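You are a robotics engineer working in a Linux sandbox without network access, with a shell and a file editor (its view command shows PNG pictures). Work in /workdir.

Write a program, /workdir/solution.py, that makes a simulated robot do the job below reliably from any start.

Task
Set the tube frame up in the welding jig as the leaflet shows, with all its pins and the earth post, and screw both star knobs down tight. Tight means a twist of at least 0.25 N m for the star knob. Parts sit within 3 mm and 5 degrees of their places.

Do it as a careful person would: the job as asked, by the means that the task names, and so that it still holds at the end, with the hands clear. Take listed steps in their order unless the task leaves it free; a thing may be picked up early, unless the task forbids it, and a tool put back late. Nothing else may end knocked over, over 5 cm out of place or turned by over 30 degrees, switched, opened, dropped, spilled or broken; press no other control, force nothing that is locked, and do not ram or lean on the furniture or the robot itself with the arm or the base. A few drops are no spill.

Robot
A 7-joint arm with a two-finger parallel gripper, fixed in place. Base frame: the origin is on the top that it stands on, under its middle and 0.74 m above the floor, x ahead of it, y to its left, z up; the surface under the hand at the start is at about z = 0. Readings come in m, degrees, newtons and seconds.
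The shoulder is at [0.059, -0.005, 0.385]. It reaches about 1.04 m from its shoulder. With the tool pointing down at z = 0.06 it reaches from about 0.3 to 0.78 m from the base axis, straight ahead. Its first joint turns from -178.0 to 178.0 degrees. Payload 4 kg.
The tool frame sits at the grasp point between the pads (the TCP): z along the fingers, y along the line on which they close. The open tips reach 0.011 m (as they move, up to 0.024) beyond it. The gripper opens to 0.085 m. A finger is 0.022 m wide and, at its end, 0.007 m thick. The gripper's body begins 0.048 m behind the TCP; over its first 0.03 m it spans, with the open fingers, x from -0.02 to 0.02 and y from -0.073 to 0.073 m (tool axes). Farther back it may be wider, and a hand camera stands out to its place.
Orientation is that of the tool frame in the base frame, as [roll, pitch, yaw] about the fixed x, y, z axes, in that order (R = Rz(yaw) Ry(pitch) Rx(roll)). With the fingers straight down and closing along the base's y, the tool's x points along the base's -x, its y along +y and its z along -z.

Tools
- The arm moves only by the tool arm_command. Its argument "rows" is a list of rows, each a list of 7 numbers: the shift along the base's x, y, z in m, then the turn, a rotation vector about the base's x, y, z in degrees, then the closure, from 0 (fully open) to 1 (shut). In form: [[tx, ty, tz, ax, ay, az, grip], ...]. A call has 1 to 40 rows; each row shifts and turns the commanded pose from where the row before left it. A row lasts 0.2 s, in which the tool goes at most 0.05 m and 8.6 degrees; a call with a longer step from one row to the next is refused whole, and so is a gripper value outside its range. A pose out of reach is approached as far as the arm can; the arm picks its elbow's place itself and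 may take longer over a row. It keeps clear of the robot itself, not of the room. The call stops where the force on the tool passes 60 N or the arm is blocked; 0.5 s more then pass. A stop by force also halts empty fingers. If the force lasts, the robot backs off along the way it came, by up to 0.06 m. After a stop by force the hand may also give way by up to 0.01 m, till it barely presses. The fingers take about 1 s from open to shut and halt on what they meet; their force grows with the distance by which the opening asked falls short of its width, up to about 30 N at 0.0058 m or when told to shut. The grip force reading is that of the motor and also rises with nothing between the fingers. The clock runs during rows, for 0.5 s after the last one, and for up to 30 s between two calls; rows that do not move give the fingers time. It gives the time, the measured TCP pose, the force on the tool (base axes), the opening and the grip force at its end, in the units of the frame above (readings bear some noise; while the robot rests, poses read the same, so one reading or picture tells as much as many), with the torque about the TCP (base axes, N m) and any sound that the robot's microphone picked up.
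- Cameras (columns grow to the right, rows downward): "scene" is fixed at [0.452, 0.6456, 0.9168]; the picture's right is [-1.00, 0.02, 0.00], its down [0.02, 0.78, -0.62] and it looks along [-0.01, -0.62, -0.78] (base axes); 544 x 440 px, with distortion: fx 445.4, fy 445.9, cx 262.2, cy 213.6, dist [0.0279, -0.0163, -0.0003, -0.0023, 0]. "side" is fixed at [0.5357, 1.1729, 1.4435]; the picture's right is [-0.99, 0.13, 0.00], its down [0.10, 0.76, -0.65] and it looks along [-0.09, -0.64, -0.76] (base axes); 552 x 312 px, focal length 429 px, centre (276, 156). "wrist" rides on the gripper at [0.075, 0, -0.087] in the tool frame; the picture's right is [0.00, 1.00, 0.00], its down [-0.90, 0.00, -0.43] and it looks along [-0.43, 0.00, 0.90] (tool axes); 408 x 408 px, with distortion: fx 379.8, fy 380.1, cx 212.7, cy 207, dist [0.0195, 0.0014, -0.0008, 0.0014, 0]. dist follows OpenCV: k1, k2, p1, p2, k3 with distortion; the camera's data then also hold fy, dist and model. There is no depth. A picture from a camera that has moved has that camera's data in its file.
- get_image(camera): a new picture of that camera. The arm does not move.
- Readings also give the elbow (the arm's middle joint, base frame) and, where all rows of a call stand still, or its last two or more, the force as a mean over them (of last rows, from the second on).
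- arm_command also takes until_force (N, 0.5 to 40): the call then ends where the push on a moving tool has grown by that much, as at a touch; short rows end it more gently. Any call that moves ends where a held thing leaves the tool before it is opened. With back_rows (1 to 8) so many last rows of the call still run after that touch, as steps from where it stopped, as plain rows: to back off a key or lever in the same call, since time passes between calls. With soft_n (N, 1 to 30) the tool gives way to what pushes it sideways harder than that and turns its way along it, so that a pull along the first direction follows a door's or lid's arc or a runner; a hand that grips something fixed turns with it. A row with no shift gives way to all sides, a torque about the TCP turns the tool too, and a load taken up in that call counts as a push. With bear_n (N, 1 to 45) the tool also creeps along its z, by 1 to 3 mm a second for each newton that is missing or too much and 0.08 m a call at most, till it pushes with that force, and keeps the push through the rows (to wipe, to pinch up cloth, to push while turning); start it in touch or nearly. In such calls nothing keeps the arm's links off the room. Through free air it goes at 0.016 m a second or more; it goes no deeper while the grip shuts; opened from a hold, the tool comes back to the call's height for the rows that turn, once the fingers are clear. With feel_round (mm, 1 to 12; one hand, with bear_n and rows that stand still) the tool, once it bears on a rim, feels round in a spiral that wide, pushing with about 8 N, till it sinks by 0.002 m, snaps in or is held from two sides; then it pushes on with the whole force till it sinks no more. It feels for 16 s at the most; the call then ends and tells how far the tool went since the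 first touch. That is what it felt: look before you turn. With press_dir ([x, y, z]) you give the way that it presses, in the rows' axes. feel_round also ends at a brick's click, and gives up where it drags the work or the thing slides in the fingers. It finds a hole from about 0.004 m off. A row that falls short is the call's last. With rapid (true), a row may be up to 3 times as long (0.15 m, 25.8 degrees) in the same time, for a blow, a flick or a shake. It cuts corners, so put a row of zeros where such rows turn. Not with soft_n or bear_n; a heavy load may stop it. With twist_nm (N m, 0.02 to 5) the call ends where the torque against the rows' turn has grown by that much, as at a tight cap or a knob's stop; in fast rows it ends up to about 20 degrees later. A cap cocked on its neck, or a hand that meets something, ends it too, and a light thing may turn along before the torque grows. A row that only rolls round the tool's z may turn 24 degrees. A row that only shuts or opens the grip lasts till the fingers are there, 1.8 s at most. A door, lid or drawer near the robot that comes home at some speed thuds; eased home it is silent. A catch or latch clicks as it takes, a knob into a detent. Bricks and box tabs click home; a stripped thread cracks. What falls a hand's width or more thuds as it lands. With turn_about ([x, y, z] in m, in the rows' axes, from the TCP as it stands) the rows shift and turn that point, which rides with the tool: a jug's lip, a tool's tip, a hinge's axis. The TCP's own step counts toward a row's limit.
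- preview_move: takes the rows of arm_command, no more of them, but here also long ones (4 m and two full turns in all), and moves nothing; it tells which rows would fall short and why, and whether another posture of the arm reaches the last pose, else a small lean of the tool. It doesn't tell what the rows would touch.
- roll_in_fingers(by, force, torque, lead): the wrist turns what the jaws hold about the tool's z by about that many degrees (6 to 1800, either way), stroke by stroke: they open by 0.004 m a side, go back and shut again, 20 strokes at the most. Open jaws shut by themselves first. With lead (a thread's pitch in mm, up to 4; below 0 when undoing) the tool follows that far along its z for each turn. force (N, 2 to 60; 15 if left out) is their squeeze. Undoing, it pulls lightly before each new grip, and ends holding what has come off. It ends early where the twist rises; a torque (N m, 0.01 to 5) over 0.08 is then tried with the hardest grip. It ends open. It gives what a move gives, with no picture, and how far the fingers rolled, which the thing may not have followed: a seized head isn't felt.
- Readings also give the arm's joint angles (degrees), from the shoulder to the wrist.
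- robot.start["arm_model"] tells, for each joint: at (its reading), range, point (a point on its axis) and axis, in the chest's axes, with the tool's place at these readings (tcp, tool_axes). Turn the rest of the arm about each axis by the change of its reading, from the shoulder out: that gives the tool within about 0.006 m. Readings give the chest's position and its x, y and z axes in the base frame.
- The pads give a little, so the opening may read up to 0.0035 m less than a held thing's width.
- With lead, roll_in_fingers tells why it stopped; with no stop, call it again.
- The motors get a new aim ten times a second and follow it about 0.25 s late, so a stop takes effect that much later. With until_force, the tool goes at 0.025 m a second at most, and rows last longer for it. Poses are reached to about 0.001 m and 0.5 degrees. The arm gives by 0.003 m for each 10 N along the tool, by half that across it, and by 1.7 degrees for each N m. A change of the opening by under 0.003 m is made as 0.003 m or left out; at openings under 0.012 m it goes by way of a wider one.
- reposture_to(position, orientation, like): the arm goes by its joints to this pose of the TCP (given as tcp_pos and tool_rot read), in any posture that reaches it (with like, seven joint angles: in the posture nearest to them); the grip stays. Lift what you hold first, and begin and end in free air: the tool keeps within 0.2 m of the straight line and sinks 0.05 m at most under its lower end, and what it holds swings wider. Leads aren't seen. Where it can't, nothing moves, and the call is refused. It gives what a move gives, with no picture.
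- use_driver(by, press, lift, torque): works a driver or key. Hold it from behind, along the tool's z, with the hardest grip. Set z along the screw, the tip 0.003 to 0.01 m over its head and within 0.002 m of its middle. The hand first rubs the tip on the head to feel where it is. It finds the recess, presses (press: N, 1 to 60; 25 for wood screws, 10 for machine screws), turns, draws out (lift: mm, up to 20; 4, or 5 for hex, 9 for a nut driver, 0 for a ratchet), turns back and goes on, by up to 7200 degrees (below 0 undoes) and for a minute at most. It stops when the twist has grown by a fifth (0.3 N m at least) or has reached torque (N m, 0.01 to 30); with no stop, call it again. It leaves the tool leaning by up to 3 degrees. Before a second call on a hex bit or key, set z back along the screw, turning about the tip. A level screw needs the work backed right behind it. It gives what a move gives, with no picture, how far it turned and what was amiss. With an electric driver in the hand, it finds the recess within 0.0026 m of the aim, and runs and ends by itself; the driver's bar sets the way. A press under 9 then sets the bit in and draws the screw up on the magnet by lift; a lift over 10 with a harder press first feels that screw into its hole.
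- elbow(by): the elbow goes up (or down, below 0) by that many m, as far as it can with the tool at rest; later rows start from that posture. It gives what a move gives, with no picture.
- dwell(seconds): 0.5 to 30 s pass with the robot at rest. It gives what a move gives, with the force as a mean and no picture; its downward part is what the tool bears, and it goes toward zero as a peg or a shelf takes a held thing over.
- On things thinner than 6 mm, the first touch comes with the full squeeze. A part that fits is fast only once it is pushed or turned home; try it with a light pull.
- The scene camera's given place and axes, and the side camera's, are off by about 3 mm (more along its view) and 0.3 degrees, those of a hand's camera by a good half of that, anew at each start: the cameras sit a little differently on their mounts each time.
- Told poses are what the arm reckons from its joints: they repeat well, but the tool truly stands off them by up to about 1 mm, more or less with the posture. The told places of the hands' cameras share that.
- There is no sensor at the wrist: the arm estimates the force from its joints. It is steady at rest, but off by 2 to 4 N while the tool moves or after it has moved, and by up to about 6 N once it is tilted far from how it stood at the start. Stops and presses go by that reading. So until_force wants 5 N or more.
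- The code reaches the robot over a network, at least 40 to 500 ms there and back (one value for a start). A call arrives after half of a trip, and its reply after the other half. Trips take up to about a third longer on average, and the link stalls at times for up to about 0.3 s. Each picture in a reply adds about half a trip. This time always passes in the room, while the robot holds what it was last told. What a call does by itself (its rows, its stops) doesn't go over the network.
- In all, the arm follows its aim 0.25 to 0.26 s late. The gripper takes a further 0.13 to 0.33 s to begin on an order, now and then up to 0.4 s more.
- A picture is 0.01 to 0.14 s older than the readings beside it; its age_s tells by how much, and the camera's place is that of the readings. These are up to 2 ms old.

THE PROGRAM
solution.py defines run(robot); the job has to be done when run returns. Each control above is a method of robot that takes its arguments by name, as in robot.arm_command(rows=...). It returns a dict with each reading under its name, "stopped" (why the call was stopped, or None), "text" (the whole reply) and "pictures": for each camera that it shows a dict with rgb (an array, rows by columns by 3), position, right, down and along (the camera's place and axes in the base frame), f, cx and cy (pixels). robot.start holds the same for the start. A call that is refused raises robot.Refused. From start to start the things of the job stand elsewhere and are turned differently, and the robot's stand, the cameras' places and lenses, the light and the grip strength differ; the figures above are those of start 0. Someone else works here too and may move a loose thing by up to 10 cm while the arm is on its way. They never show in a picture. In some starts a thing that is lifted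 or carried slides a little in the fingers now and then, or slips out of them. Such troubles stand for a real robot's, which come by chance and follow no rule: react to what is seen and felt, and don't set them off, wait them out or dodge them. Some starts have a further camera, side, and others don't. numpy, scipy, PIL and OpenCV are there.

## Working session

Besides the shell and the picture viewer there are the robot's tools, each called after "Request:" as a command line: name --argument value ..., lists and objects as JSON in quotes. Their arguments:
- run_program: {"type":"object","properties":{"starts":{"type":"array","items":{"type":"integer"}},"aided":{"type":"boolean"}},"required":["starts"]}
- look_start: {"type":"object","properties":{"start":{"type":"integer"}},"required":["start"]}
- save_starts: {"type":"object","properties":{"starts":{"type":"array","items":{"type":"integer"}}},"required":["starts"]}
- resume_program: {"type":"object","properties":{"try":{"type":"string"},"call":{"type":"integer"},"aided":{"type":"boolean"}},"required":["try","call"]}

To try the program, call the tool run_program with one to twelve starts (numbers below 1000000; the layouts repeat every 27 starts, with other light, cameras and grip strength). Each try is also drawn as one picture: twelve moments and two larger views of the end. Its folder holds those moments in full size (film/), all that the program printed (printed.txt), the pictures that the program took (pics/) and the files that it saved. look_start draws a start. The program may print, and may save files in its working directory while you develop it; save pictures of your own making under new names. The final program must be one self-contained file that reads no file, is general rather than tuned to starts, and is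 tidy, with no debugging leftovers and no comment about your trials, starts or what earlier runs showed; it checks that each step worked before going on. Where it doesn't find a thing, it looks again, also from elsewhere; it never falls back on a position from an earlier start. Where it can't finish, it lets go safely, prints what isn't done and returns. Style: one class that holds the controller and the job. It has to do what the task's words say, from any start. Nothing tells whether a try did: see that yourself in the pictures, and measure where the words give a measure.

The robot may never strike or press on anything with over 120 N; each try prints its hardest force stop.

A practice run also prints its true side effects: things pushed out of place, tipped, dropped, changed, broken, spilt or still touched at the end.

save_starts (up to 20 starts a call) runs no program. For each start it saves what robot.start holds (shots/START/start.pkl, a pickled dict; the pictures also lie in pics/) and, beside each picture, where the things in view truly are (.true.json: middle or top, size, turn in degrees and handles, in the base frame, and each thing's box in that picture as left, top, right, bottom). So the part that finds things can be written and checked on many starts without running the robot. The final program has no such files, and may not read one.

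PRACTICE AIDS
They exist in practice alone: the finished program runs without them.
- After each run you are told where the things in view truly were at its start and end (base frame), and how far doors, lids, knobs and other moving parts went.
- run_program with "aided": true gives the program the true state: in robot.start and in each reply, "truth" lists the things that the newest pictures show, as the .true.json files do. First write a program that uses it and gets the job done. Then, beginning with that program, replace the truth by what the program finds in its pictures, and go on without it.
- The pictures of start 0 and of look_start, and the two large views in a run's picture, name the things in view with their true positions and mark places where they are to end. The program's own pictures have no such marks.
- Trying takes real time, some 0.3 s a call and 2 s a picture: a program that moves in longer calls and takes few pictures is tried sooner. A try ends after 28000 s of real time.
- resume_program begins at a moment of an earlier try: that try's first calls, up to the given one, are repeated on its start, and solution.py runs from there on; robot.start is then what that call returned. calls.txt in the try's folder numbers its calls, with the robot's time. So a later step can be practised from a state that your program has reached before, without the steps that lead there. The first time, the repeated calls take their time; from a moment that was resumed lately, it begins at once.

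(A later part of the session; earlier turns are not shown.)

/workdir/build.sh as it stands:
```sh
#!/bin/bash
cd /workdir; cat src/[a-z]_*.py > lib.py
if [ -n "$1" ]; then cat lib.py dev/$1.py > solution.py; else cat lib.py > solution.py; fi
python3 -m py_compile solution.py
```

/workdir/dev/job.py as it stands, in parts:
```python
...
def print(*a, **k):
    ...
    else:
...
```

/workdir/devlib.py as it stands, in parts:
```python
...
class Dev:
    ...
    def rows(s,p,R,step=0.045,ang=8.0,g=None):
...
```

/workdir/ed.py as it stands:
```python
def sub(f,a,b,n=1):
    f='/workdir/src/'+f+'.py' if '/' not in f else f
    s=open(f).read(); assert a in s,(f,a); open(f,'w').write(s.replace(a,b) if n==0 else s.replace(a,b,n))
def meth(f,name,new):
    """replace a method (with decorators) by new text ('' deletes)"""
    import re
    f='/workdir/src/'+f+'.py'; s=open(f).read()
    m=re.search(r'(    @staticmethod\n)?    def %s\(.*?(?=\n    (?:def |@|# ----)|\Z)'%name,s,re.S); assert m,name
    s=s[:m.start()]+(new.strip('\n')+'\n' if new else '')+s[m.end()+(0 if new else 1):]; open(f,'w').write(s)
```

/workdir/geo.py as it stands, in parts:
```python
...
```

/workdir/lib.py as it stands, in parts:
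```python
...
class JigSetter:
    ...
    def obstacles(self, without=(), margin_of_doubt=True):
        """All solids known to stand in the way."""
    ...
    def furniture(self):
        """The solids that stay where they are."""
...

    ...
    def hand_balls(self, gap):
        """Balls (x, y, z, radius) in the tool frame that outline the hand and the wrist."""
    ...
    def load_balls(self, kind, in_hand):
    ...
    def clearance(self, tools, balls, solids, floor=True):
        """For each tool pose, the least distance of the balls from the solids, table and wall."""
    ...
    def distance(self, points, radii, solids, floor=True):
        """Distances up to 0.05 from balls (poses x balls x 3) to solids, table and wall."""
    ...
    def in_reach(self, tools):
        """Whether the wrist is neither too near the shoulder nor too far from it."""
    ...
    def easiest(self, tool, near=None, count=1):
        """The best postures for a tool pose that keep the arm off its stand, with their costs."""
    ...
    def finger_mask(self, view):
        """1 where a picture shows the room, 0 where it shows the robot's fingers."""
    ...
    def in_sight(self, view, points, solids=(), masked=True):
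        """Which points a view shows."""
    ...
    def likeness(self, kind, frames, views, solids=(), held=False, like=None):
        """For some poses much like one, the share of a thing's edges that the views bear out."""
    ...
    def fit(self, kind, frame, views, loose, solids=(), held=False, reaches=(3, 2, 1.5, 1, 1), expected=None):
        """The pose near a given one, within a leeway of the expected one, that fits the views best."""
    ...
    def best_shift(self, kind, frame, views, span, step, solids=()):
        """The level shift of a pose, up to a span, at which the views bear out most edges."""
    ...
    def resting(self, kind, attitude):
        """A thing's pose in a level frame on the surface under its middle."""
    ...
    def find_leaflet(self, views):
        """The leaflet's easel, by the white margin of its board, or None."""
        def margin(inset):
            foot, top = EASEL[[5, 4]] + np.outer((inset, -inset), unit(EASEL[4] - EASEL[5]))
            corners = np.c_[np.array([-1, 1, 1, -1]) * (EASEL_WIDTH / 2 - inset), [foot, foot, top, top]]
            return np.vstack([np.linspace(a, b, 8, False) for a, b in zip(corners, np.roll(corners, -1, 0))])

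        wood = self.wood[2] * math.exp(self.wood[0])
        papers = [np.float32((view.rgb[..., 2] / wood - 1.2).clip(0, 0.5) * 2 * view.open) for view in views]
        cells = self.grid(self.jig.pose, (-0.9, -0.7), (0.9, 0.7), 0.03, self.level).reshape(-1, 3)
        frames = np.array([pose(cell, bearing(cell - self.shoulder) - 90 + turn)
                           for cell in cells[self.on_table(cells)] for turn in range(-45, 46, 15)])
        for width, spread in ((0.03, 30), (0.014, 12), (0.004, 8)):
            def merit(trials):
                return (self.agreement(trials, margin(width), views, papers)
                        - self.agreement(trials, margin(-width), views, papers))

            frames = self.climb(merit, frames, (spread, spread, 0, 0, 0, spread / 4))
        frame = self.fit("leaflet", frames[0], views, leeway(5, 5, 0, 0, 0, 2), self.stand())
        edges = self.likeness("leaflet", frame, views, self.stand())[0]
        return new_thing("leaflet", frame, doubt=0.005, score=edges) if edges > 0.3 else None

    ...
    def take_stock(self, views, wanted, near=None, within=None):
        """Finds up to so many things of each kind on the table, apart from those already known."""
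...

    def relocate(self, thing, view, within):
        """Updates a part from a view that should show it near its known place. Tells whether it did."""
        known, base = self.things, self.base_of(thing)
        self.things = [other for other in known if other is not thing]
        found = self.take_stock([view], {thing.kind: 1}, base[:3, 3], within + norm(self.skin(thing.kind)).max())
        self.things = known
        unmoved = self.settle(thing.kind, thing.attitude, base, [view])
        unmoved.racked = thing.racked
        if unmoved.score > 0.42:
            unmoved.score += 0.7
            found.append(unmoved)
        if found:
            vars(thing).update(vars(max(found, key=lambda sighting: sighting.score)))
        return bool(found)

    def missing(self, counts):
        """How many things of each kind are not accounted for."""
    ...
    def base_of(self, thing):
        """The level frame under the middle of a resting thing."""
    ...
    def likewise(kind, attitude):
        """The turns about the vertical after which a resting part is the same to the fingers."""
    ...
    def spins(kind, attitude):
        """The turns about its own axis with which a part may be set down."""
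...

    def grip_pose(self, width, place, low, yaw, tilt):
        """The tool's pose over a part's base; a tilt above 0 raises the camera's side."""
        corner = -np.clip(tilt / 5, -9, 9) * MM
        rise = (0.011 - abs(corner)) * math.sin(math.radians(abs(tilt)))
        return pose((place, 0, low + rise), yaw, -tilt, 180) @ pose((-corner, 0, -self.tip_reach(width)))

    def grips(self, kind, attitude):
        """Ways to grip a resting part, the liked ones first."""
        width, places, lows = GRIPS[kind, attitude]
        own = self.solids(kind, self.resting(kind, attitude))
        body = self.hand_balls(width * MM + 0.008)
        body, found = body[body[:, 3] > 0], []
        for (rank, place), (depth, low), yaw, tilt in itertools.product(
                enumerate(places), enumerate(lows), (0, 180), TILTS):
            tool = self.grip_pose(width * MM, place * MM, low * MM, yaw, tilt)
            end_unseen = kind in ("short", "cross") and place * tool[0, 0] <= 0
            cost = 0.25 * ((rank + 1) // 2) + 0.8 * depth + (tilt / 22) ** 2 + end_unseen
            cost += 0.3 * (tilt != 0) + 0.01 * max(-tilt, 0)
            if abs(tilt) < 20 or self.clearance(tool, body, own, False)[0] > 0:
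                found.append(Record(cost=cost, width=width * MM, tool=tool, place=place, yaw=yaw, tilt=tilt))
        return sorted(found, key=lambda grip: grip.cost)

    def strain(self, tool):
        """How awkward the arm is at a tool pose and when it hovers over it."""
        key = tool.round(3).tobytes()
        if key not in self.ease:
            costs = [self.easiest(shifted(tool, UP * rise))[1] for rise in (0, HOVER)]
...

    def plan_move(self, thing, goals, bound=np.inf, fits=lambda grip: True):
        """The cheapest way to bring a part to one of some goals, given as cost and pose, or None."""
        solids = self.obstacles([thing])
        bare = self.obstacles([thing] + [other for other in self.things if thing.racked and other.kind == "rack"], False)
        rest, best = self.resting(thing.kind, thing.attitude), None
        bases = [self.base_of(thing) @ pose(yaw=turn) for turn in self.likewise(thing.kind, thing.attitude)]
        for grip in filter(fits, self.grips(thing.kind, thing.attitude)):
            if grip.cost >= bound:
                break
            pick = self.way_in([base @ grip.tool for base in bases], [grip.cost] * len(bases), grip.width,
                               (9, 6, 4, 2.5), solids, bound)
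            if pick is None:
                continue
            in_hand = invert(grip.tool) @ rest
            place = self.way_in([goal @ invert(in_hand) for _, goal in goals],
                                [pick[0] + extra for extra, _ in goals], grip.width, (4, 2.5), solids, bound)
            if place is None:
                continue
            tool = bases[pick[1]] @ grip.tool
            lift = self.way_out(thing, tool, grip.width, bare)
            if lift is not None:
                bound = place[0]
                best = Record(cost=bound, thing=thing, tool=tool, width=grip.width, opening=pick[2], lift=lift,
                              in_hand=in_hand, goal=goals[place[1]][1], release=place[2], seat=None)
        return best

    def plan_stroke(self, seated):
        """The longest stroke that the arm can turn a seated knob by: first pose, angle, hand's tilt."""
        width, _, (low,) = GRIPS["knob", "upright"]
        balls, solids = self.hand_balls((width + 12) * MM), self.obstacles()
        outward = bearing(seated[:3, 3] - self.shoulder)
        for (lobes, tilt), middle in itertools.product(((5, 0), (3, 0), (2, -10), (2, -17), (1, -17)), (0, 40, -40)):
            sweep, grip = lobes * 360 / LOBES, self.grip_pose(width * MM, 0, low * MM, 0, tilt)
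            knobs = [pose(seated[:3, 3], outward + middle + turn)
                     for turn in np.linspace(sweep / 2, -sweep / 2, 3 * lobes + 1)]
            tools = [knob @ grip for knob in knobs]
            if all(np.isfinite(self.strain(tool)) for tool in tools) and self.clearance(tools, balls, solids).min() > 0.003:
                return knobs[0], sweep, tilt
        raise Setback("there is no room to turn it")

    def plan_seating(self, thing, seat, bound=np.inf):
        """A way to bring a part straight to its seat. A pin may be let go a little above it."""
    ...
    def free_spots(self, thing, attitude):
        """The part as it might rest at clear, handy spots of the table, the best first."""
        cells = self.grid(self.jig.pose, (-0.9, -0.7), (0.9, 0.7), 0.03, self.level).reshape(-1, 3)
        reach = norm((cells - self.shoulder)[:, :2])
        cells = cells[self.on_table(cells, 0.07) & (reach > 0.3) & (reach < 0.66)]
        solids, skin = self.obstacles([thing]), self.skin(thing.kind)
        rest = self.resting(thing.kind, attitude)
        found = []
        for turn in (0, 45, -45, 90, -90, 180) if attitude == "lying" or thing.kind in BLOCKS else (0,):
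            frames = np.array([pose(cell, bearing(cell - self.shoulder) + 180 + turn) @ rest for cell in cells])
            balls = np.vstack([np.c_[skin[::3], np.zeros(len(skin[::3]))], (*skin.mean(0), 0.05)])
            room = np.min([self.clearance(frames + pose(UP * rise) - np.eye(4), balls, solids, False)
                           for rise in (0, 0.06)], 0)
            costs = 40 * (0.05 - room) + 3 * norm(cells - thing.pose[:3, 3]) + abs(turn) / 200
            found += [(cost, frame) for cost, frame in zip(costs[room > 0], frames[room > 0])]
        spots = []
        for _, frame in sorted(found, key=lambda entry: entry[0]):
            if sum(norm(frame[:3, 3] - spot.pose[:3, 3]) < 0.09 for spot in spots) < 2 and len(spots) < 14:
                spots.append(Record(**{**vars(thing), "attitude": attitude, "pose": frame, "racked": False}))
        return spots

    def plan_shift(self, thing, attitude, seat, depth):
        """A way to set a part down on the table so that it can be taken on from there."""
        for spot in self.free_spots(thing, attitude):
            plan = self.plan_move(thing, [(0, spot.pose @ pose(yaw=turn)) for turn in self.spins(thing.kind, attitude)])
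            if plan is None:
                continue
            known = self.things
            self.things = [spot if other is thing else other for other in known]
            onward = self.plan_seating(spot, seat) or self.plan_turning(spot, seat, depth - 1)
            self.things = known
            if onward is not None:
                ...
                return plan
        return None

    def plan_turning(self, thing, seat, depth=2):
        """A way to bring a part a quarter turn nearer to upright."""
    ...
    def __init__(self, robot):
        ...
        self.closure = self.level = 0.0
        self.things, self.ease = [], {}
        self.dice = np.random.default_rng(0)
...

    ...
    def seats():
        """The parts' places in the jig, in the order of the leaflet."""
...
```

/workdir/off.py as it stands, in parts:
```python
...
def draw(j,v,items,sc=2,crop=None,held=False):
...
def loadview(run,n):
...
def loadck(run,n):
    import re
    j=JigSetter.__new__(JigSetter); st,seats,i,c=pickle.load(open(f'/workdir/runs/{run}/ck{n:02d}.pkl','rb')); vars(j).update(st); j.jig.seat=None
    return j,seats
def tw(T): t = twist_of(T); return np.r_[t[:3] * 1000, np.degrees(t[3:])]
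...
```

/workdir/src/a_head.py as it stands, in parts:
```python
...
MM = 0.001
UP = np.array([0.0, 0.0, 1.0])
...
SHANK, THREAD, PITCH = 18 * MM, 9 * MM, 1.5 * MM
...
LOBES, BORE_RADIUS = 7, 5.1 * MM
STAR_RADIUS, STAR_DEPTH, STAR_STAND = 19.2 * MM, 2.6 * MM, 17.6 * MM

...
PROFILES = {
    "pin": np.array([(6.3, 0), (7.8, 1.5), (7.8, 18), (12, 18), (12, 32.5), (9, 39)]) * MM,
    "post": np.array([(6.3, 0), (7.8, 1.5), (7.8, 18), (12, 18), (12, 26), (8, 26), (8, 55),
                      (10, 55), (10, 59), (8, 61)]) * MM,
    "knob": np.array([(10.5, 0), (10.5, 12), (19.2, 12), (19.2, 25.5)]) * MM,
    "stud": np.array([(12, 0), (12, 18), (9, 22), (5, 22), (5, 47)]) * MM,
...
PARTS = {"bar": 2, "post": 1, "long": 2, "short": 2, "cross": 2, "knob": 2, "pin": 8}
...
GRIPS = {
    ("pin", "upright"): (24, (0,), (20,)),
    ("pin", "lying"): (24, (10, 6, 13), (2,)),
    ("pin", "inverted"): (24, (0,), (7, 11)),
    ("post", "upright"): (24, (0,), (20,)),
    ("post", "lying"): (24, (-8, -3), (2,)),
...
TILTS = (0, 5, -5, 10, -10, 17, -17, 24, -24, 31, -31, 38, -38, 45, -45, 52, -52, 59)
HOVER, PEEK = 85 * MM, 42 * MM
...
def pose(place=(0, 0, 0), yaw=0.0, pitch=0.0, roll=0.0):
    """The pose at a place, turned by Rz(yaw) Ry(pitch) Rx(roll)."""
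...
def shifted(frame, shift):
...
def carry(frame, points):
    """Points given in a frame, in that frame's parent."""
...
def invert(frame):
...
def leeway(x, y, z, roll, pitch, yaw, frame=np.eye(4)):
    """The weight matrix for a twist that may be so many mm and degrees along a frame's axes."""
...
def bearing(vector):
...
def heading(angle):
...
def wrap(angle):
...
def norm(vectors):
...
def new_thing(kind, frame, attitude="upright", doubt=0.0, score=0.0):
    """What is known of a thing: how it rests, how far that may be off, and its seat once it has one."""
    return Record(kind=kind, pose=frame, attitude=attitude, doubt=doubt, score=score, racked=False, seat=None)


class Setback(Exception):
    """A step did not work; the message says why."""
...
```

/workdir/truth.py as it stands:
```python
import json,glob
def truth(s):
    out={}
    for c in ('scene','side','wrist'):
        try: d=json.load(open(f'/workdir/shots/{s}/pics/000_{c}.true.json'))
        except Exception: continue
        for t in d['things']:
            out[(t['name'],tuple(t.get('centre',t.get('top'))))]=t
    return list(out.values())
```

View /workdir/v/a.png

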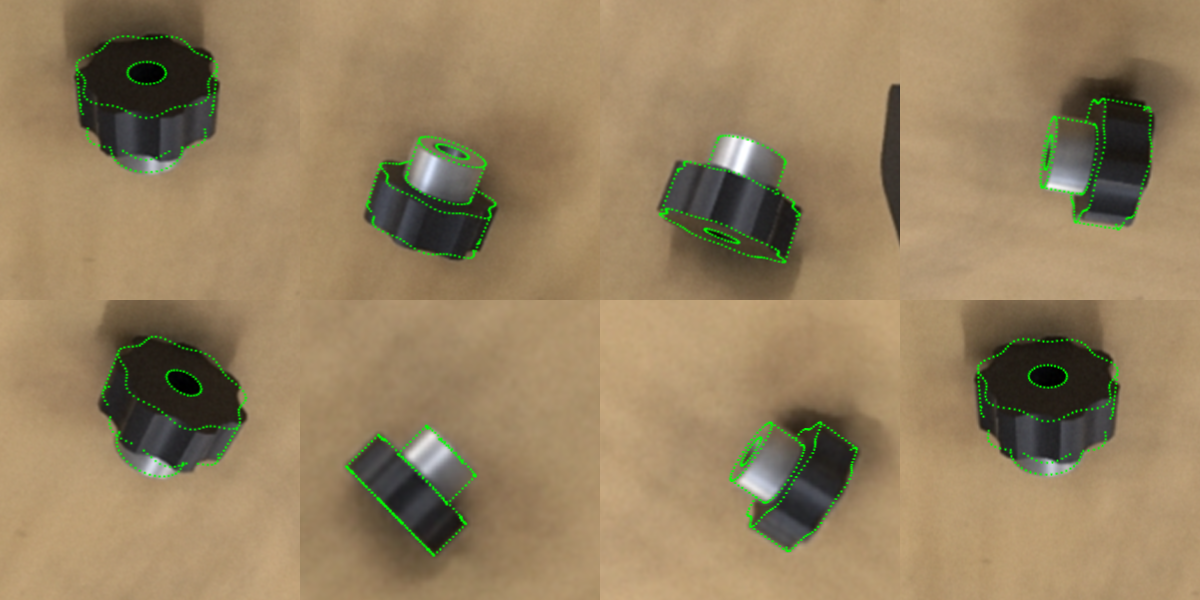

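```bash
cd /workdir && python3 - <<'E'
from ed import *
sub('a_head','19.2 * MM, 2.6 * MM, 17.6 * MM','19.2 * MM, 2.6 * MM, 18 * MM')
meth('f_find','settle','''
    def settle(self, kind, attitude, base, views, solids=None):
        """Fits a thing that rests on a frame to the views that show it."""
        solids = self.furniture() if solids is None else solids
        views = [view for view in views if self.in_sight(view, carry(base, self.skin(kind)), solids).any()]
        lying, best = attitude == "lying", None
        for turn, spin in itertools.product((0, 180)[:1 + lying], np.arange(4 if kind == "knob" else 1) * 90 / LOBES):
            rest = self.resting(kind, attitude) @ pose(yaw=spin)
            expected = base @ pose(yaw=turn) @ rest
            frame = self.best_shift(kind, expected, views, 0.006, 0.0012, solids)
            frame = self.fit(kind, frame, views, leeway(5, 5, 0, 0, 0, 8, invert(rest)), solids, expected=expected)
            edges = self.likeness(kind, frame, views, solids)[0]
            if best is None or edges > best.score:
                best = new_thing(kind, frame @ pose(yaw=-spin * lying), attitude, 0.0015, edges)
        return best
''')
meth('f_find','relocate','''
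    def relocate(self, thing, view):
        """Refits a part to a close view. Returns by how much that moves it."""
        before, skin = thing.pose, self.skin(thing.kind)
        seen = self.settle(thing.kind, thing.attitude, self.base_of(thing), [view])
        if seen.score < 0.3:
            raise Setback("it is no longer where it was")
        if thing.kind in PROFILES and thing.attitude != "lying":
            spin = bearing((invert(before) @ seen.pose)[:, 0])
            seen.pose = seen.pose @ pose(yaw=wrap(spin * LOBES) / LOBES * (thing.kind == "knob") - spin)
            skin = skin * (0, 0, 1)
        thing.pose, thing.doubt = seen.pose, 0.0005
        return norm(carry(thing.pose, skin) - carry(before, skin)).max()
''')
meth('g_plan','grips','''
    def grips(self, kind, attitude):
        """Ways to grip a resting part, the liked ones first. A lying one may be taken by its ends."""
        if (kind, attitude) in self.known:
            return self.known[kind, attitude]
        width, places, lows = GRIPS[kind, attitude]
        holds = [(0.25 * ((rank + 1) // 2) + 0.8 * depth, width * MM, place, low, yaw)
                 for (rank, place), (depth, low), yaw in itertools.product(enumerate(places), enumerate(lows), (0, 180))]
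        if attitude == "lying":
            holds += [(1.5, PROFILES[kind][-1, 1], 0, lows[0], yaw) for yaw in (90, 270)]
        own, found = self.solids(kind, self.resting(kind, attitude)), []
        for (cost, width, place, low, yaw), tilt in itertools.product(holds, TILTS):
            tool, body = self.grip_pose(width, place * MM, low * MM, yaw, tilt), self.hand_balls(width + 0.008)
            end_unseen = kind in ("short", "cross") and place * tool[0, 0] <= 0
            cost += (tilt / 22) ** 2 + 0.3 * (tilt != 0) + 0.01 * max(-tilt, 0) + end_unseen
            if abs(tilt) < 20 or self.clearance(tool, body[body[:, 3] > 0], own, False)[0] > 0:
                found.append(Record(cost=cost, width=width, tool=tool, place=place, yaw=yaw, tilt=tilt))
        self.known[kind, attitude] = sorted(found, key=lambda grip: grip.cost)
        return self.known[kind, attitude]
''')
meth('g_plan','strain','''
    def strain(self, *tools):
        """How awkward the arm is at the worst of some tool poses."""
        worst = 0
        for tool in tools:
            key = tool.round(3).tobytes()
            if key not in self.known and worst < np.inf:
                self.known[key] = min(self.easiest(tool)[1], default=np.inf)
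            worst = max(worst, self.known.get(key, np.inf))
        return worst
''')
meth('g_plan','way_in','''
    def way_in(self, tools, costs, width, margins, solids, bound=np.inf, plumb=True):
        """The cheapest of some tool poses that the hand can come to, straight down or along its fingers.

        Returns its cost, its index and the opening that there is room for, or None.
        """
        tools, costs = np.array(tools), np.array(costs, float)
        paths = np.repeat(tools[:, None], 7, 1)
        backs = np.tile(UP, (len(tools), 1)) if plumb else -tools[:, :3, 2]
        paths[..., :3, 3] += backs[:, None] * HOVER * np.array([0, 0.08, 0.18, 0.3, 0.47, 0.7, 1])[:, None]
        options = np.nonzero(self.in_reach(paths).all(1) & (costs < bound))[0]
        if len(options):
            options = options[self.clearance(tools[options], self.hand_balls(width), []) > 0.001]
        hands, best = [self.hand_balls(width + 2 * margin * MM) for margin in margins], None
        if len(options):
            options = options[self.clearance(tools[options], hands[-1], solids, False) > -0.003]
        for index in options:
            if costs[index] >= bound:
                continue
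            cost = costs[index] + self.strain(*paths[index, ::6]) / 2
            for rank, margin in enumerate(margins):
                if cost + 0.3 * rank ** 1.5 < bound:
                    room = self.clearance(paths[index], hands[rank], solids, False).min()
                    total = cost + 0.3 * rank ** 1.5 + 300 * max(0, 0.006 - room)
                    if room > 0.0005 and total < bound:
                        best, bound = Record(cost=total, index=index, opening=width + 2 * margin * MM), total
        return best
''')
meth('g_plan','way_out','''
    def way_out(self, thing, tool, width):
        """Tool poses that take a gripped part up from where it rests, round any overhang, or None."""
        rack = [other for other in self.things if thing.racked and other.kind == "rack"]
        solids = self.obstacles([thing] + rack, False)
        balls = np.vstack([self.hand_balls(width), self.load_balls(thing.kind, invert(tool) @ thing.pose)])
        first, back = UP * (SHANK + 0.003 if thing.racked else 0.003), -0.06 * tool[:3, 2]
        outward = bearing(thing.pose[:3, 3] - self.shoulder)
        ways = [[], [first, first + back]]
        ways += [[first + UP * rise, first + UP * rise + heading(outward + side) * length]
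                 for length in (0.03, 0.06, 0.09, 0.12) for rise in (0.029, 0.001) for side in (0, 30, -30, 60, -60, 90, -90)]
        for way in ways:
            corners = [UP * 0.003, *way, (way or [UP])[-1] * (1, 1, 0) + UP * HOVER]
            path = [shifted(tool, shift) for a, b in itertools.pairwise(corners) for shift in np.linspace(a, b, 14 // len(corners) + 4)]
            if self.in_reach(path).all():
                room = self.clearance(path, balls, solids, False)
                if room.min() >= min(room[0] - 0.0005, 0.005) and self.strain(path[-1]) < np.inf:
                    return [shifted(tool, shift) for shift in corners[1:]]
        return None

    def plan_pick(self, thing, grip):
        """The best way to come to a grip on a part and to lift it, or None."""
        key = thing.pose.tobytes(), grip.tool.tobytes()
        if key not in self.picks:
            tools = [self.base_of(thing) @ pose(yaw=turn) @ grip.tool for turn in self.likewise(thing.kind, thing.attitude)]
            pick = self.way_in(tools, [grip.cost] * len(tools), grip.width, (9, 6, 4, 2.5), self.obstacles([thing]), plumb=False)
            if pick is not None:
                pick.tool = tools[pick.index]
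                pick.lift = self.way_out(thing, pick.tool, grip.width)
            self.picks[key] = pick if pick and pick.lift else None
        return self.picks[key]
''')
meth('g_plan','plan_move','''
    def plan_move(self, thing, goals, bound=np.inf, fits=lambda grip: True):
        """The cheapest way to bring a part to one of some goals, given as cost and pose, or None."""
        solids, rest, best = self.obstacles([thing]), self.resting(thing.kind, thing.attitude), None
        extras, frames = [np.array(column) for column in zip(*goals)]
        for grip in filter(fits, self.grips(thing.kind, thing.attitude)):
            if grip.cost >= bound:
                break
            in_hand = invert(grip.tool) @ rest
            tools = frames @ invert(in_hand)
            if self.clearance(tools, self.hand_balls(grip.width), []).max() <= 0.001:
                continue
            pick = self.plan_pick(thing, grip)
            place = pick and self.way_in(tools, pick.cost + extras, grip.width, (4, 2.5), solids, bound)
            if place:
                bound = place.cost
                best = Record(cost=bound, thing=thing, tool=pick.tool, width=grip.width, opening=pick.opening, lift=pick.lift,
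                              in_hand=in_hand, goal=frames[place.index], release=place.opening, seat=None, slide=None)
        return best
''')
sub('g_plan','''if all(np.isfinite(self.strain(tool)) for tool in tools) and self''','''if self.strain(*tools, shifted(tools[0], UP * HOVER)) < np.inf and self''')
meth('g_plan','plan_shift','''
    def plan_shift(self, thing, attitude, seat=None, depth=3):
        """A way to set a part down on the table; with a seat, so that it can be taken on from there."""
        if not any(self.plan_pick(thing, grip) for grip in self.grips(thing.kind, thing.attitude)):
            return None
        for spot in self.free_spots(thing, attitude):
            plan = self.plan_move(thing, [(0, spot.pose @ pose(yaw=turn)) for turn in self.spins(thing.kind, attitude)])
            if plan is None:
                continue
            plan.attitude = attitude
            if seat is None:
                return plan
            known = self.things
            self.things = [spot if other is thing else other for other in known]
            onward = self.plan_seating(spot, seat) or self.plan_turning(spot, seat, depth - 1)
            self.things = known
            if onward is not None:
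                plan.cost += onward.cost + 2
                return plan
        return None
''')
meth('g_plan','plan','''
    def plan_clearing(self, thing):
        """A way to move the nearest loose part that crowds a part."""
        points = carry(thing.pose, self.skin(thing.kind))[None]
        others = [other for other in self.things if other.kind in PARTS and other.seat is None and other is not thing]
        gaps = [self.distance(points, np.zeros(points.shape[1]), self.solids(other.kind, other.pose), False).min()
                for other in others]
        plans = (self.plan_shift(others[index], others[index].attitude) for index in np.argsort(gaps) if gaps[index] < 0.045)
        return next(filter(None, plans), None)

    def plan_drag(self, thing):
        """A way to draw a part with a flat top out of a tight place, under the shut finger tips."""
        if thing.kind in ("pin", "post") or thing.attitude != "upright":
            return None
        solids, load, slides = self.obstacles([thing], False), self.load_balls(thing.kind, np.eye(4)), []
        for length, side in itertools.product((0.01, 0.02, 0.03, 0.05, 0.08, 0.12), range(0, 360, 15)):
            path = [shifted(thing.pose, shift) for shift in np.linspace(0, heading(side) * length, 6)]
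            room = self.clearance(path, load, solids, False)
            if room.min() > room[0] - 0.0005 and room[-1] > room[0] + 0.005:
                slides.append((min(room[-1], 0.035) - length / 20, heading(side) * length))
        for _, slide in sorted(slides, key=lambda entry: -entry[0])[:12]:
            for tilt, yaw in itertools.product(TILTS[:9], range(0, 360, 45)):
                tool = thing.pose @ self.grip_pose(0, 0, load[:, 2].max(), yaw, tilt)
                path = [shifted(tool, slide * share + UP * rise) for share in (0, 0.5, 1) for rise in (0, 0.03, HOVER)]
                if self.clearance(path, self.hand_balls(0), solids).min() > 0.002 and self.strain(*path[::2]) < 6:
                    return Record(cost=0, thing=thing, tool=tool, opening=0.02, lift=[], seat=None, slide=slide)
        return None

    def plan(self, seat):
        """The best next move towards a seat: a part straight there or to the table, or making room."""
        parts = [thing for thing in self.things if thing.kind == seat.kind and thing.seat is None]
        parts = [part for part in parts if part.astray] or parts
        self.picks, best = {}, None
        for part in sorted(parts, key=lambda part: norm(part.pose[:3, 3] - self.jig.pose[:3, 3])):
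            if best is None or best.cost > 1.5:
                best = self.plan_seating(part, seat, best.cost - 0.2 if best else 12) or best
        for part in parts:
            if best is None or best.cost > 4 and best.seat:
                other = self.plan_turning(part, seat) or self.plan_shift(part, part.attitude, seat)
                if other is not None and (best is None or other.cost < best.cost):
                    best = other
        for part in parts:
            best = best or self.plan_clearing(part) or self.plan_drag(part)
        if best is None:
            raise Setback("found no way to grip it" if parts else "it was not found")
        return best
''')
sub('a_head','racked=False, seat=None)','racked=False, astray=False,\n                  seat=None)')
sub('g_plan','"racked": False}','"racked": False, "astray": False}')
sub('z_job','self.things, self.ease = [], {}','self.things, self.known, self.picks = [], {}, {}')
sub('off.py' and '/workdir/off.py',"vars(j).update(st); j.jig.seat=None","vars(j).update(st); j.jig.seat=None; j.known={}; j.picks={}\n    for t in j.things: t.astray=getattr(t,'astray',False)")
E
./build.sh; cat > t30.py <<'E'
from off import *
import sys,time
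def tilt(T): return round(math.degrees(math.asin(np.clip(T[2, 0], -1, 1))))
def play(j,seats,first,last=19,quiet=True):
    """plan the job through without a robot"""
    out=[]
    for i in range(first,last):
        seat=seats[i]
        for k in range(8):
            t0=time.time()
            try: p=j.plan(seat)
            except Setback as e:
                out.append(f'{i}:NOPLAN({e}) {[(t.attitude,(t.pose[:2,3]*1000).round().tolist()) for t in j.things if t.kind==seat.kind and not t.seat]} {time.time()-t0:.0f}s'); return out
            dt=time.time()-t0; t=p.thing
            if p.slide is not None:
                out.append(f'{i}:drag {t.kind} {(p.slide*1000).round()} {dt:.0f}s'); t.pose=shifted(t.pose,p.slide); continue
            if not p.seat or p.cost>3 or dt>4 or not quiet: out.append(f"{i}:{t.kind[0]}{t.attitude[0]}>{'seat' if p.seat else p.attitude[0]} c{p.cost:.1f} t{tilt(p.tool)} w{p.width*1000:.0f}+{(p.opening-p.width)*500:.0f} L{len(p.lift)} {dt:.0f}s")
            t.pose=p.goal if not p.seat else j.jig.pose@seat.pose; t.attitude=p.attitude; t.racked=t.astray=False; t.seat=p.seat; t.doubt=0.0 if p.seat else 0.0015
            if p.seat: break
        else: out.append(f'{i}:LOOP'); return out
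    return out
if __name__=='__main__':
  for a in sys.argv[1:]:
    run,*n=a.split(':'); n=[int(x) for x in n] or [0]; j,seats=loadck(run,n[0])
    print(run,'; '.join(play(j,seats,n[0],n[1] if len(n)>1 else 19)),flush=True)
E
(python3 t30.py 022_start0:9:10 022_start5:7:8 & python3 t30.py 022_start11:17:18 022_start25:6:8; wait)
```

```text
022_start11 17:ku>u c6.1 t24 w37+9 L3 0s
022_start0 9:drag long [ -0. -30.   0.] 3s; 9:lu>seat c2.3 t-10 w25+4 L1 5s
022_start5 7:NOPLAN(found no way to grip it) [('lying', [179.0, 216.0])] 1s
022_start25 6:ku>u c0.0 t0 w37+9 L1 1s; 6:pl>l c10.6 t0 w24+9 L1 5s; 6:pl>u c7.2 t-24 w24+9 L1 2s; 7:NOPLAN(found no way to grip it) [('lying', [542.0, 191.0])] 1s
```

```bash
cd /workdir && cat > t24.py <<'E'
from off import *
import sys,time
run,n=sys.argv[1].split(':'); j,seats=loadck(run,int(n)); seat=seats[int(n)]
for t in [t for t in j.things if t.kind==seat.kind and not t.seat]:
    solids=j.obstacles([t]); rows=[]
    for g in j.grips(t.kind,t.attitude):
        for turn in j.likewise(t.kind,t.attitude):
            tool=j.base_of(t)@pose(yaw=turn)@g.tool
            path=[tool@pose((0,0,-r*MM)) for r in (0,7,15,25,40,60,85)]
            B=j.hand_balls(g.width+0.005); room=j.clearance(path,B,solids,False)
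            k=room.argmin(); P=carry(path[k],B[:,:3]); d=j.distance(P[None],B[:,3],solids,False)[0]; b=d.argmin()
            rows.append((round(room[0]*1000,1),round(room.min()*1000,1),g.place,g.yaw,g.tilt,round(bearing(tool[:,0])),j.in_reach(path).all(),round(j.strain(tool),1),j.way_out(t,tool,g.width) is not None if room.min()>0 else None,(B[b]*1000).round(),(P[b]*1000).round()))
    print(t.kind,t.pose[:3,3],tw(invert(j.jig.pose)@j.base_of(t)).round(),len(rows))
    for r in sorted(rows,key=lambda r:-r[1])[:int(sys.argv[2]) if len(sys.argv)>2 else 8]: print('  ',*r)
E
python3 t24.py 022_start5:7 12;  python3 t24.py 022_start25:6
```

```text
pin [0.1786 0.2156 0.013 ] [-134. -146.  -40.    0.   -0. -166.] 144
   -1.6 -1.6 0 90 0 -166 True 0.6 None [-10. -34. -16.   5.] [192. 204.  42.]
   -1.6 -1.6 0 270 0 14 True 0.0 None [ 10.  34. -16.   5.] [192. 204.  42.]
   -3.0 -3.0 13 180 59 -76 True 3.1 None [  8. -28.  18.   0.] [198. 251.  22.]
   -3.2 -3.2 0 270 5 14 False inf None [-42.  -6. -95.  19.] [123. 228. 118.]
   -3.5 -3.5 13 180 52 -76 True 3.1 None [  8. -28.  18.   0.] [199. 249.  21.]
   -3.5 -3.5 13 0 -52 104 True 0.0 None [-8. 28. 18.  0.] [199. 249.  21.]
   -3.7 -3.7 10 180 59 -76 True 3.1 None [  8. -28.  18.   0.] [199. 248.  22.]
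   -3.8 -3.8 0 90 5 -166 True 0.6 None [-10. -34. -16.   5.] [194. 204.  42.]
   -3.8 -3.8 0 270 -5 14 True 0.1 None [ 10.  34. -16.   5.] [194. 204.  42.]
   -4.0 -4.0 13 180 45 -76 True 3.0 None [  8. -28.  18.   0.] [199. 247.  21.]
   -4.0 -4.0 13 0 -45 104 True 0.0 None [-8. 28. 18.  0.] [199. 247.  21.]
   -4.2 -4.2 13 180 38 -76 True 3.0 None [  8. -28.  18.   0.] [199. 246.  19.]
pin [0.2825 0.5485 0.0111] [-467.  -39.  -40.   -0.   -0. -175.] 144
   -4.6 -4.6 0 90 52 -174 False inf None [  8. -35.  16.   0.] [279. 533.  20.]
   -4.6 -4.6 0 270 -52 6 False inf None [-8. 35. 16.  0.] [279. 533.  20.]
   -4.8 -4.8 0 90 0 -174 True 0.7 None [  8. -35.  16.   0.] [277. 532.   8.]
   -4.8 -4.8 0 270 0 6 True 0.1 None [-8. 35. 16.  0.] [277. 532.   8.]
   -4.9 -4.9 6 0 10 96 True 0.0 None [ 11. -22.  12.   0.] [258. 582.  17.]
   -4.9 -4.9 6 180 -10 -84 True 1.4 None [-11.  22.  12.   0.] [258. 582.  17.]
   -4.9 -4.9 0 90 5 -174 True 0.8 None [  8. -35.  16.   0.] [276. 532.   9.]
   -4.9 -4.9 0 270 5 6 True 0.1 None [-8. 35.  9.  0.] [276. 532.  15.]
pin [0.5419 0.1914 0.0111] [-71. 222. -40.  -0.   0.   1.] 144
   -2.6 -2.6 0 90 38 1 True 0.1 None [11. 29. 22.  0.] [557. 143.  15.]
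   -3.8 -3.8 0 90 31 1 True 0.1 None [11. 29. 22.  0.] [557. 143.  13.]
   -4.8 -4.8 0 90 24 1 True 0.1 None [11. 29. 22.  0.] [557. 143.  11.]
   -4.8 -4.8 0 270 -24 -179 True 1.5 None [-11. -29.  22.   0.] [557. 143.  11.]
   -5.0 -5.0 0 270 5 -179 True 2.2 None [-11. -29.  22.   0.] [552. 143.   2.]
   -5.6 -5.6 0 90 17 1 True 0.4 None [11. 29. 22.  0.] [556. 143.   8.]
   -5.6 -5.6 0 270 -17 -179 True 1.1 None [-11. -29.  22.   0.] [556. 143.   8.]
   -3.1 -5.9 0 90 45 1 True 0.1 None [-42.  -6. -95.  19.] [425. 177.  73.]
```

```bash
cd /workdir && python3 - <<'E'
from ed import *
sub('g_plan','''        holds = [(0.25 * ((rank + 1) // 2) + 0.8 * depth, width * MM, place, low, yaw)
''','''        holds = [(0.25 * ((rank + 1) // 2) + 0.8 * depth, width * MM, place, 0, low, yaw)
''')
sub('g_plan','''            holds += [(1.5, PROFILES[kind][-1, 1], 0, lows[0], yaw) for yaw in (90, 270)]
''','''            holds += [(1.5 + abs(aside) / 10, PROFILES[kind][-1, 1], 0, aside, 7, yaw)
                      for aside in (0, 5, -5) for yaw in (90, 270)]
''')
sub('g_plan','''        for (cost, width, place, low, yaw), tilt in itertools.product(holds, TILTS):
            tool, body = self.grip_pose(width, place * MM, low * MM, yaw, tilt), self.hand_balls(width + 0.008)
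''','''        for (cost, width, place, aside, low, yaw), tilt in itertools.product(holds, TILTS):
            tool = pose((place * MM, aside * MM)) @ self.grip_pose(width, low * MM, yaw, tilt)
            body = self.hand_balls(width + 0.008)
''')
sub('g_plan','def grip_pose(self, width, place, low, yaw, tilt)','def grip_pose(self, width, low, yaw, tilt)')
sub('g_plan','pose((place, 0, low + rise)','pose((0, 0, low + rise)')
sub('g_plan','self.grip_pose(width * MM, 0, low * MM, 0, tilt)','self.grip_pose(width * MM, low * MM, 0, tilt)')
sub('g_plan','self.grip_pose(0, 0, load','self.grip_pose(0, load')
sub('f_find','doubt=0.005, score=edges','doubt=0.002, score=edges')
s=open('off.py').read()
s+='''
def restock(run):
    """checkpoint 0 with the survey's views evaluated anew"""
    j,seats=loadck(run,0); L=open(f'/workdir/runs/{run}/log.txt').read(); n0=int(L.split('=== SEAT 0')[1].split('call')[1].split()[0])
    V=[loadview(run,n) for n in sorted(int(f[-7:-4]) for f in glob.glob(f'/workdir/runs/{run}/view*.pkl')) if n<=n0]
    for v in V: v.camera=v.tool@j.mount; v.open=j.finger_mask(v)
    j.things=[j.jig]; j.things.append(j.find_leaflet(V))
    j.things+=j.take_stock(V,{'rack':1}); j.things+=j.take_stock(V,PARTS)
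    return j,seats,V
'''
open('off.py','w').write(s)
s=open('t30.py').read()
s=s.replace("j,seats=loadck(run,n[0])","j,seats=loadck(run,n[0]) if ':' in a else restock(run)[:2]; t0=time.time()")
s=s.replace(",flush=True)",",j.missing(PARTS),'low',[(t.kind,round(float(t.score),2)) for t in j.things[2:] if t.score<1.2],'%.0fs'%(time.time()-t0),flush=True)")
open('t30.py','w').write(s)
E
./build.sh; export OMP_NUM_THREADS=1 OPENBLAS_NUM_THREADS=1; (python3 t30.py 022_start5 022_start16 022_start0 022_start1 022_start6 022_start7 & python3 t30.py 022_start25 022_start9 022_start11 022_start12 022_start13 022_start17; wait)
```

```text
022_start5 0:pu>seat c2.1 t-17 w24+9 L1 5s; 7:pl>u c6.8 t-24 w24+9 L1 2s; 15:bu>seat c3.8 t10 w28+4 L1 1s {} low [] 21s
022_start25 0:pu>seat c2.1 t-17 w24+9 L1 8s; 3:pu>seat c1.4 t0 w24+9 L1 4s; 7:ku>u c0.0 t0 w37+9 L1 1s; 7:pl>l c10.6 t0 w24+9 L1 5s; 7:pl>u c7.2 t-24 w24+9 L1 1s; 8:lu>seat c3.2 t0 w25+3 L1 10s {} low [('post', 1.14)] 46s
022_start16 0:pu>seat c2.1 t-17 w24+9 L1 5s; 7:pl>l c8.5 t0 w24+9 L1 4s; 7:pl>u c5.9 t-17 w24+9 L1 1s {} low [] 23s
022_start9 0:pu>seat c3.6 t-31 w24+9 L1 9s {} low [('knob', 1.15)] 28s
022_start0 0:pu>seat c2.8 t-24 w24+9 L1 7s; 9:drag long [ -0. -30.   0.] 3s; 9:lu>seat c2.3 t-10 w25+4 L1 4s; 15:bu>seat c3.1 t0 w28+4 L1 1s; 17:ku>u c2.9 t10 w37+9 L1 0s; 18:pi>l c15.3 t59 w24+9 L1 2s; 18:pl>u c5.7 t-24 w24+9 L1 1s {} low [('post', 1.02)] 34s
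022_start11 0:pu>seat c2.1 t-17 w24+9 L1 8s; 15:bu>u c4.8 t17 w28+9 L1 2s; 17:ku>u c6.3 t24 w37+9 L3 0s {} low [] 21s
022_start1 0:pu>seat c3.7 t-31 w24+9 L1 11s; 9:lu>u c3.3 t0 w25+9 L1 7s; 15:bu>seat c3.9 t0 w28+3 L1 1s; 17:ku>u c3.0 t10 w37+9 L1 0s {} low [] 35s
022_start12 0:pu>seat c2.8 t-24 w24+9 L1 8s {} low [] 22s
022_start6 0:pu>seat c2.8 t-24 w24+9 L1 6s; 7:pi>l c17.0 t59 w24+9 L1 2s; 7:pl>u c6.4 t-17 w24+9 L1 1s; 18:pi>l c16.0 t59 w24+9 L1 2s; 18:pl>u c6.5 t-24 w24+9 L1 1s {} low [('post', 1.09)] 26s
022_start13 15:bu>seat c3.3 t0 w28+4 L1 1s; 17:ku>u c4.4 t-17 w37+9 L1 0s {} low [] 20s
022_start17 5:pu>seat c4.0 t31 w24+9 L1 1s; 6:pu>seat c3.8 t31 w24+6 L1 1s; 7:pu>seat c4.3 t38 w24+9 L1 2s {} low [] 19s
022_start7 0:pu>seat c2.1 t-17 w24+9 L1 8s; 15:drag bar [30.  0.  0.] 2s {} low [] 25s
```

```bash
cd /workdir && cat > t31.py <<'E'
from off import *
from truth import truth
import sys
# survey result against truth
NAME={'pin':'stop pin','post':'earth','knob':'knob','long':'long','short':'short','cross':'cross','bar':'clamp bar','rack':'rack'}
def compare(j,k):
    T=truth(k%27); out=[]
    for t in j.things[2:]:
        c=carry(t.pose,(j.skin(t.kind).min(0)+j.skin(t.kind).max(0))/2)
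        m=[(norm(np.array(x['centre'][:2])-c[:2]),i) for i,x in enumerate(T) if NAME[t.kind] in x['name']]
        d,i=min(m,default=(9,0))
        att={0:'u',1:'l',2:'i'}[round(T[i].get('tilt',0)/90)]
        if d>0.05: out.append(f'{t.kind}?{t.attitude[0]}{(c[:2]*1000).round().astype(int)} s{t.score:.2f}')
        elif d>0.004 or att!=t.attitude[0]: out.append(f'BAD {t.kind} {t.attitude[0]} true {att} d{d*1000:.0f} {(c[:2]*1000).round().astype(int)} s{t.score:.2f}')
    return out
if __name__=='__main__':
  for run in sys.argv[1:]:
    j,_,V=restock(run); print(run,compare(j,int(run.split('start')[1])),flush=True)
E
export OMP_NUM_THREADS=1 OPENBLAS_NUM_THREADS=1; (python3 t31.py 022_start0 022_start6 & python3 t31.py 022_start25 022_start7; wait); python3 -c "
from truth import truth
for k in range(27): print(k,[(t['name'][:10],t['centre'],t['tilt']) for t in truth(k) if 'earth' in t['name'] or t.get('tilt',0)>5])"
```

```text
022_start0 ['rack?u[633 195] s1.76', 'knob?u[656 340] s1.61', 'knob?u[824 107] s1.55', 'post?i[725 245] s1.02']
022_start25 ['rack?u[360 486] s1.69', 'knob?u[151 363] s1.57', 'knob?u[249 595] s1.45', 'post?u[603 391] s1.14']
022_start6 ['rack?u[633 194] s1.73', 'knob?u[250 169] s1.52', 'knob?u[487 254] s1.50', 'post?i[649  44] s1.09']
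022_start7 ['rack?u[361 585] s1.71', 'knob?u[ 91 602] s1.59', 'knob?u[250 484] s1.57', 'post?u[628 582] s1.42']
0 []
1 []
2 []
3 []
4 []
5 [('stop pin', [0.358, 0.409, 0.012], 90)]
6 [('stop pin', [0.443, 0.188, 0.02], 180)]
7 []
8 [('stop pin', [0.53, 0.031, 0.012], 90)]
9 []
10 []
11 []
12 []
13 [('copper ear', [0.791, -0.017, 0.031], 0)]
14 [('stop pin', [0.533, 0.176, 0.012], 90)]
15 []
16 [('stop pin', [0.742, 0.015, 0.012], 90)]
17 []
18 []
19 []
20 []
21 []
22 []
23 []
24 []
25 [('stop pin', [0.281, 0.567, 0.012], 90)]
26 []
```

```bash
cd /workdir && cat > t32.py <<'E'
from off import *
import sys
rows=[]
for run in sys.argv[1:]:
    j,_=loadck(run,0); L=open(f'/workdir/runs/{run}/log.txt').read(); n0=int(L.split('=== SEAT 0')[1].split('call')[1].split()[0])
    V=[loadview(run,n) for n in sorted(int(f[-7:-4]) for f in glob.glob(f'/workdir/runs/{run}/view*.pkl')) if n<=n0]
    for v in V: v.camera=v.tool@j.mount; v.open=j.finger_mask(v)
    t=[t for t in j.things if t.kind=='post'][0]; b=j.base_of(t); p=b[:3,3]+UP*0.03
    V=[v for v in V if j.in_sight(v,p[None],j.furniture())[0]]
    H=[j.settle('post',a,b,V) for a in ('upright','inverted')]
    print(run,t.attitude,t.score,[(h.score.round(2),j.base_of(h)[:2,3].round(4)) for h in H],len(V))
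    ims=[]
    for v in V[:2]:
        r=0.045*380/norm(v.camera[:3,3]-p)
        ims+=[cv2.resize(draw(j,v,it,115/r,(p,r)),(230,230)) for it in ([],[('post',H[0].pose)],[('post',H[1].pose)])]
    while len(ims)<6: ims.append(ims[0]*0)
    rows.append(np.hstack(ims))
cv2.imwrite('v/a.png',np.vstack(rows))
E
python3 t32.py 022_start0 022_start6 022_start25 022_start7
```

```text
022_start0 inverted 1.0195876311027594 [(np.float64(0.56), array([0.7248, 0.2455])), (np.float64(0.48), array([0.7253, 0.2452]))] 2
022_start6 inverted 1.0863561908810515 [(np.float64(0.47), array([0.6482, 0.0448])), (np.float64(0.4), array([0.647 , 0.0435]))] 1
022_start25 upright 1.1432126487063363 [(np.float64(0.47), array([0.6028, 0.3914])), (np.float64(0.37), array([0.6026, 0.3917]))] 2
022_start7 upright 1.4214597116074432 [(np.float64(0.53), array([0.6277, 0.5823])), (np.float64(0.47), array([0.6273, 0.5822]))] 1
```

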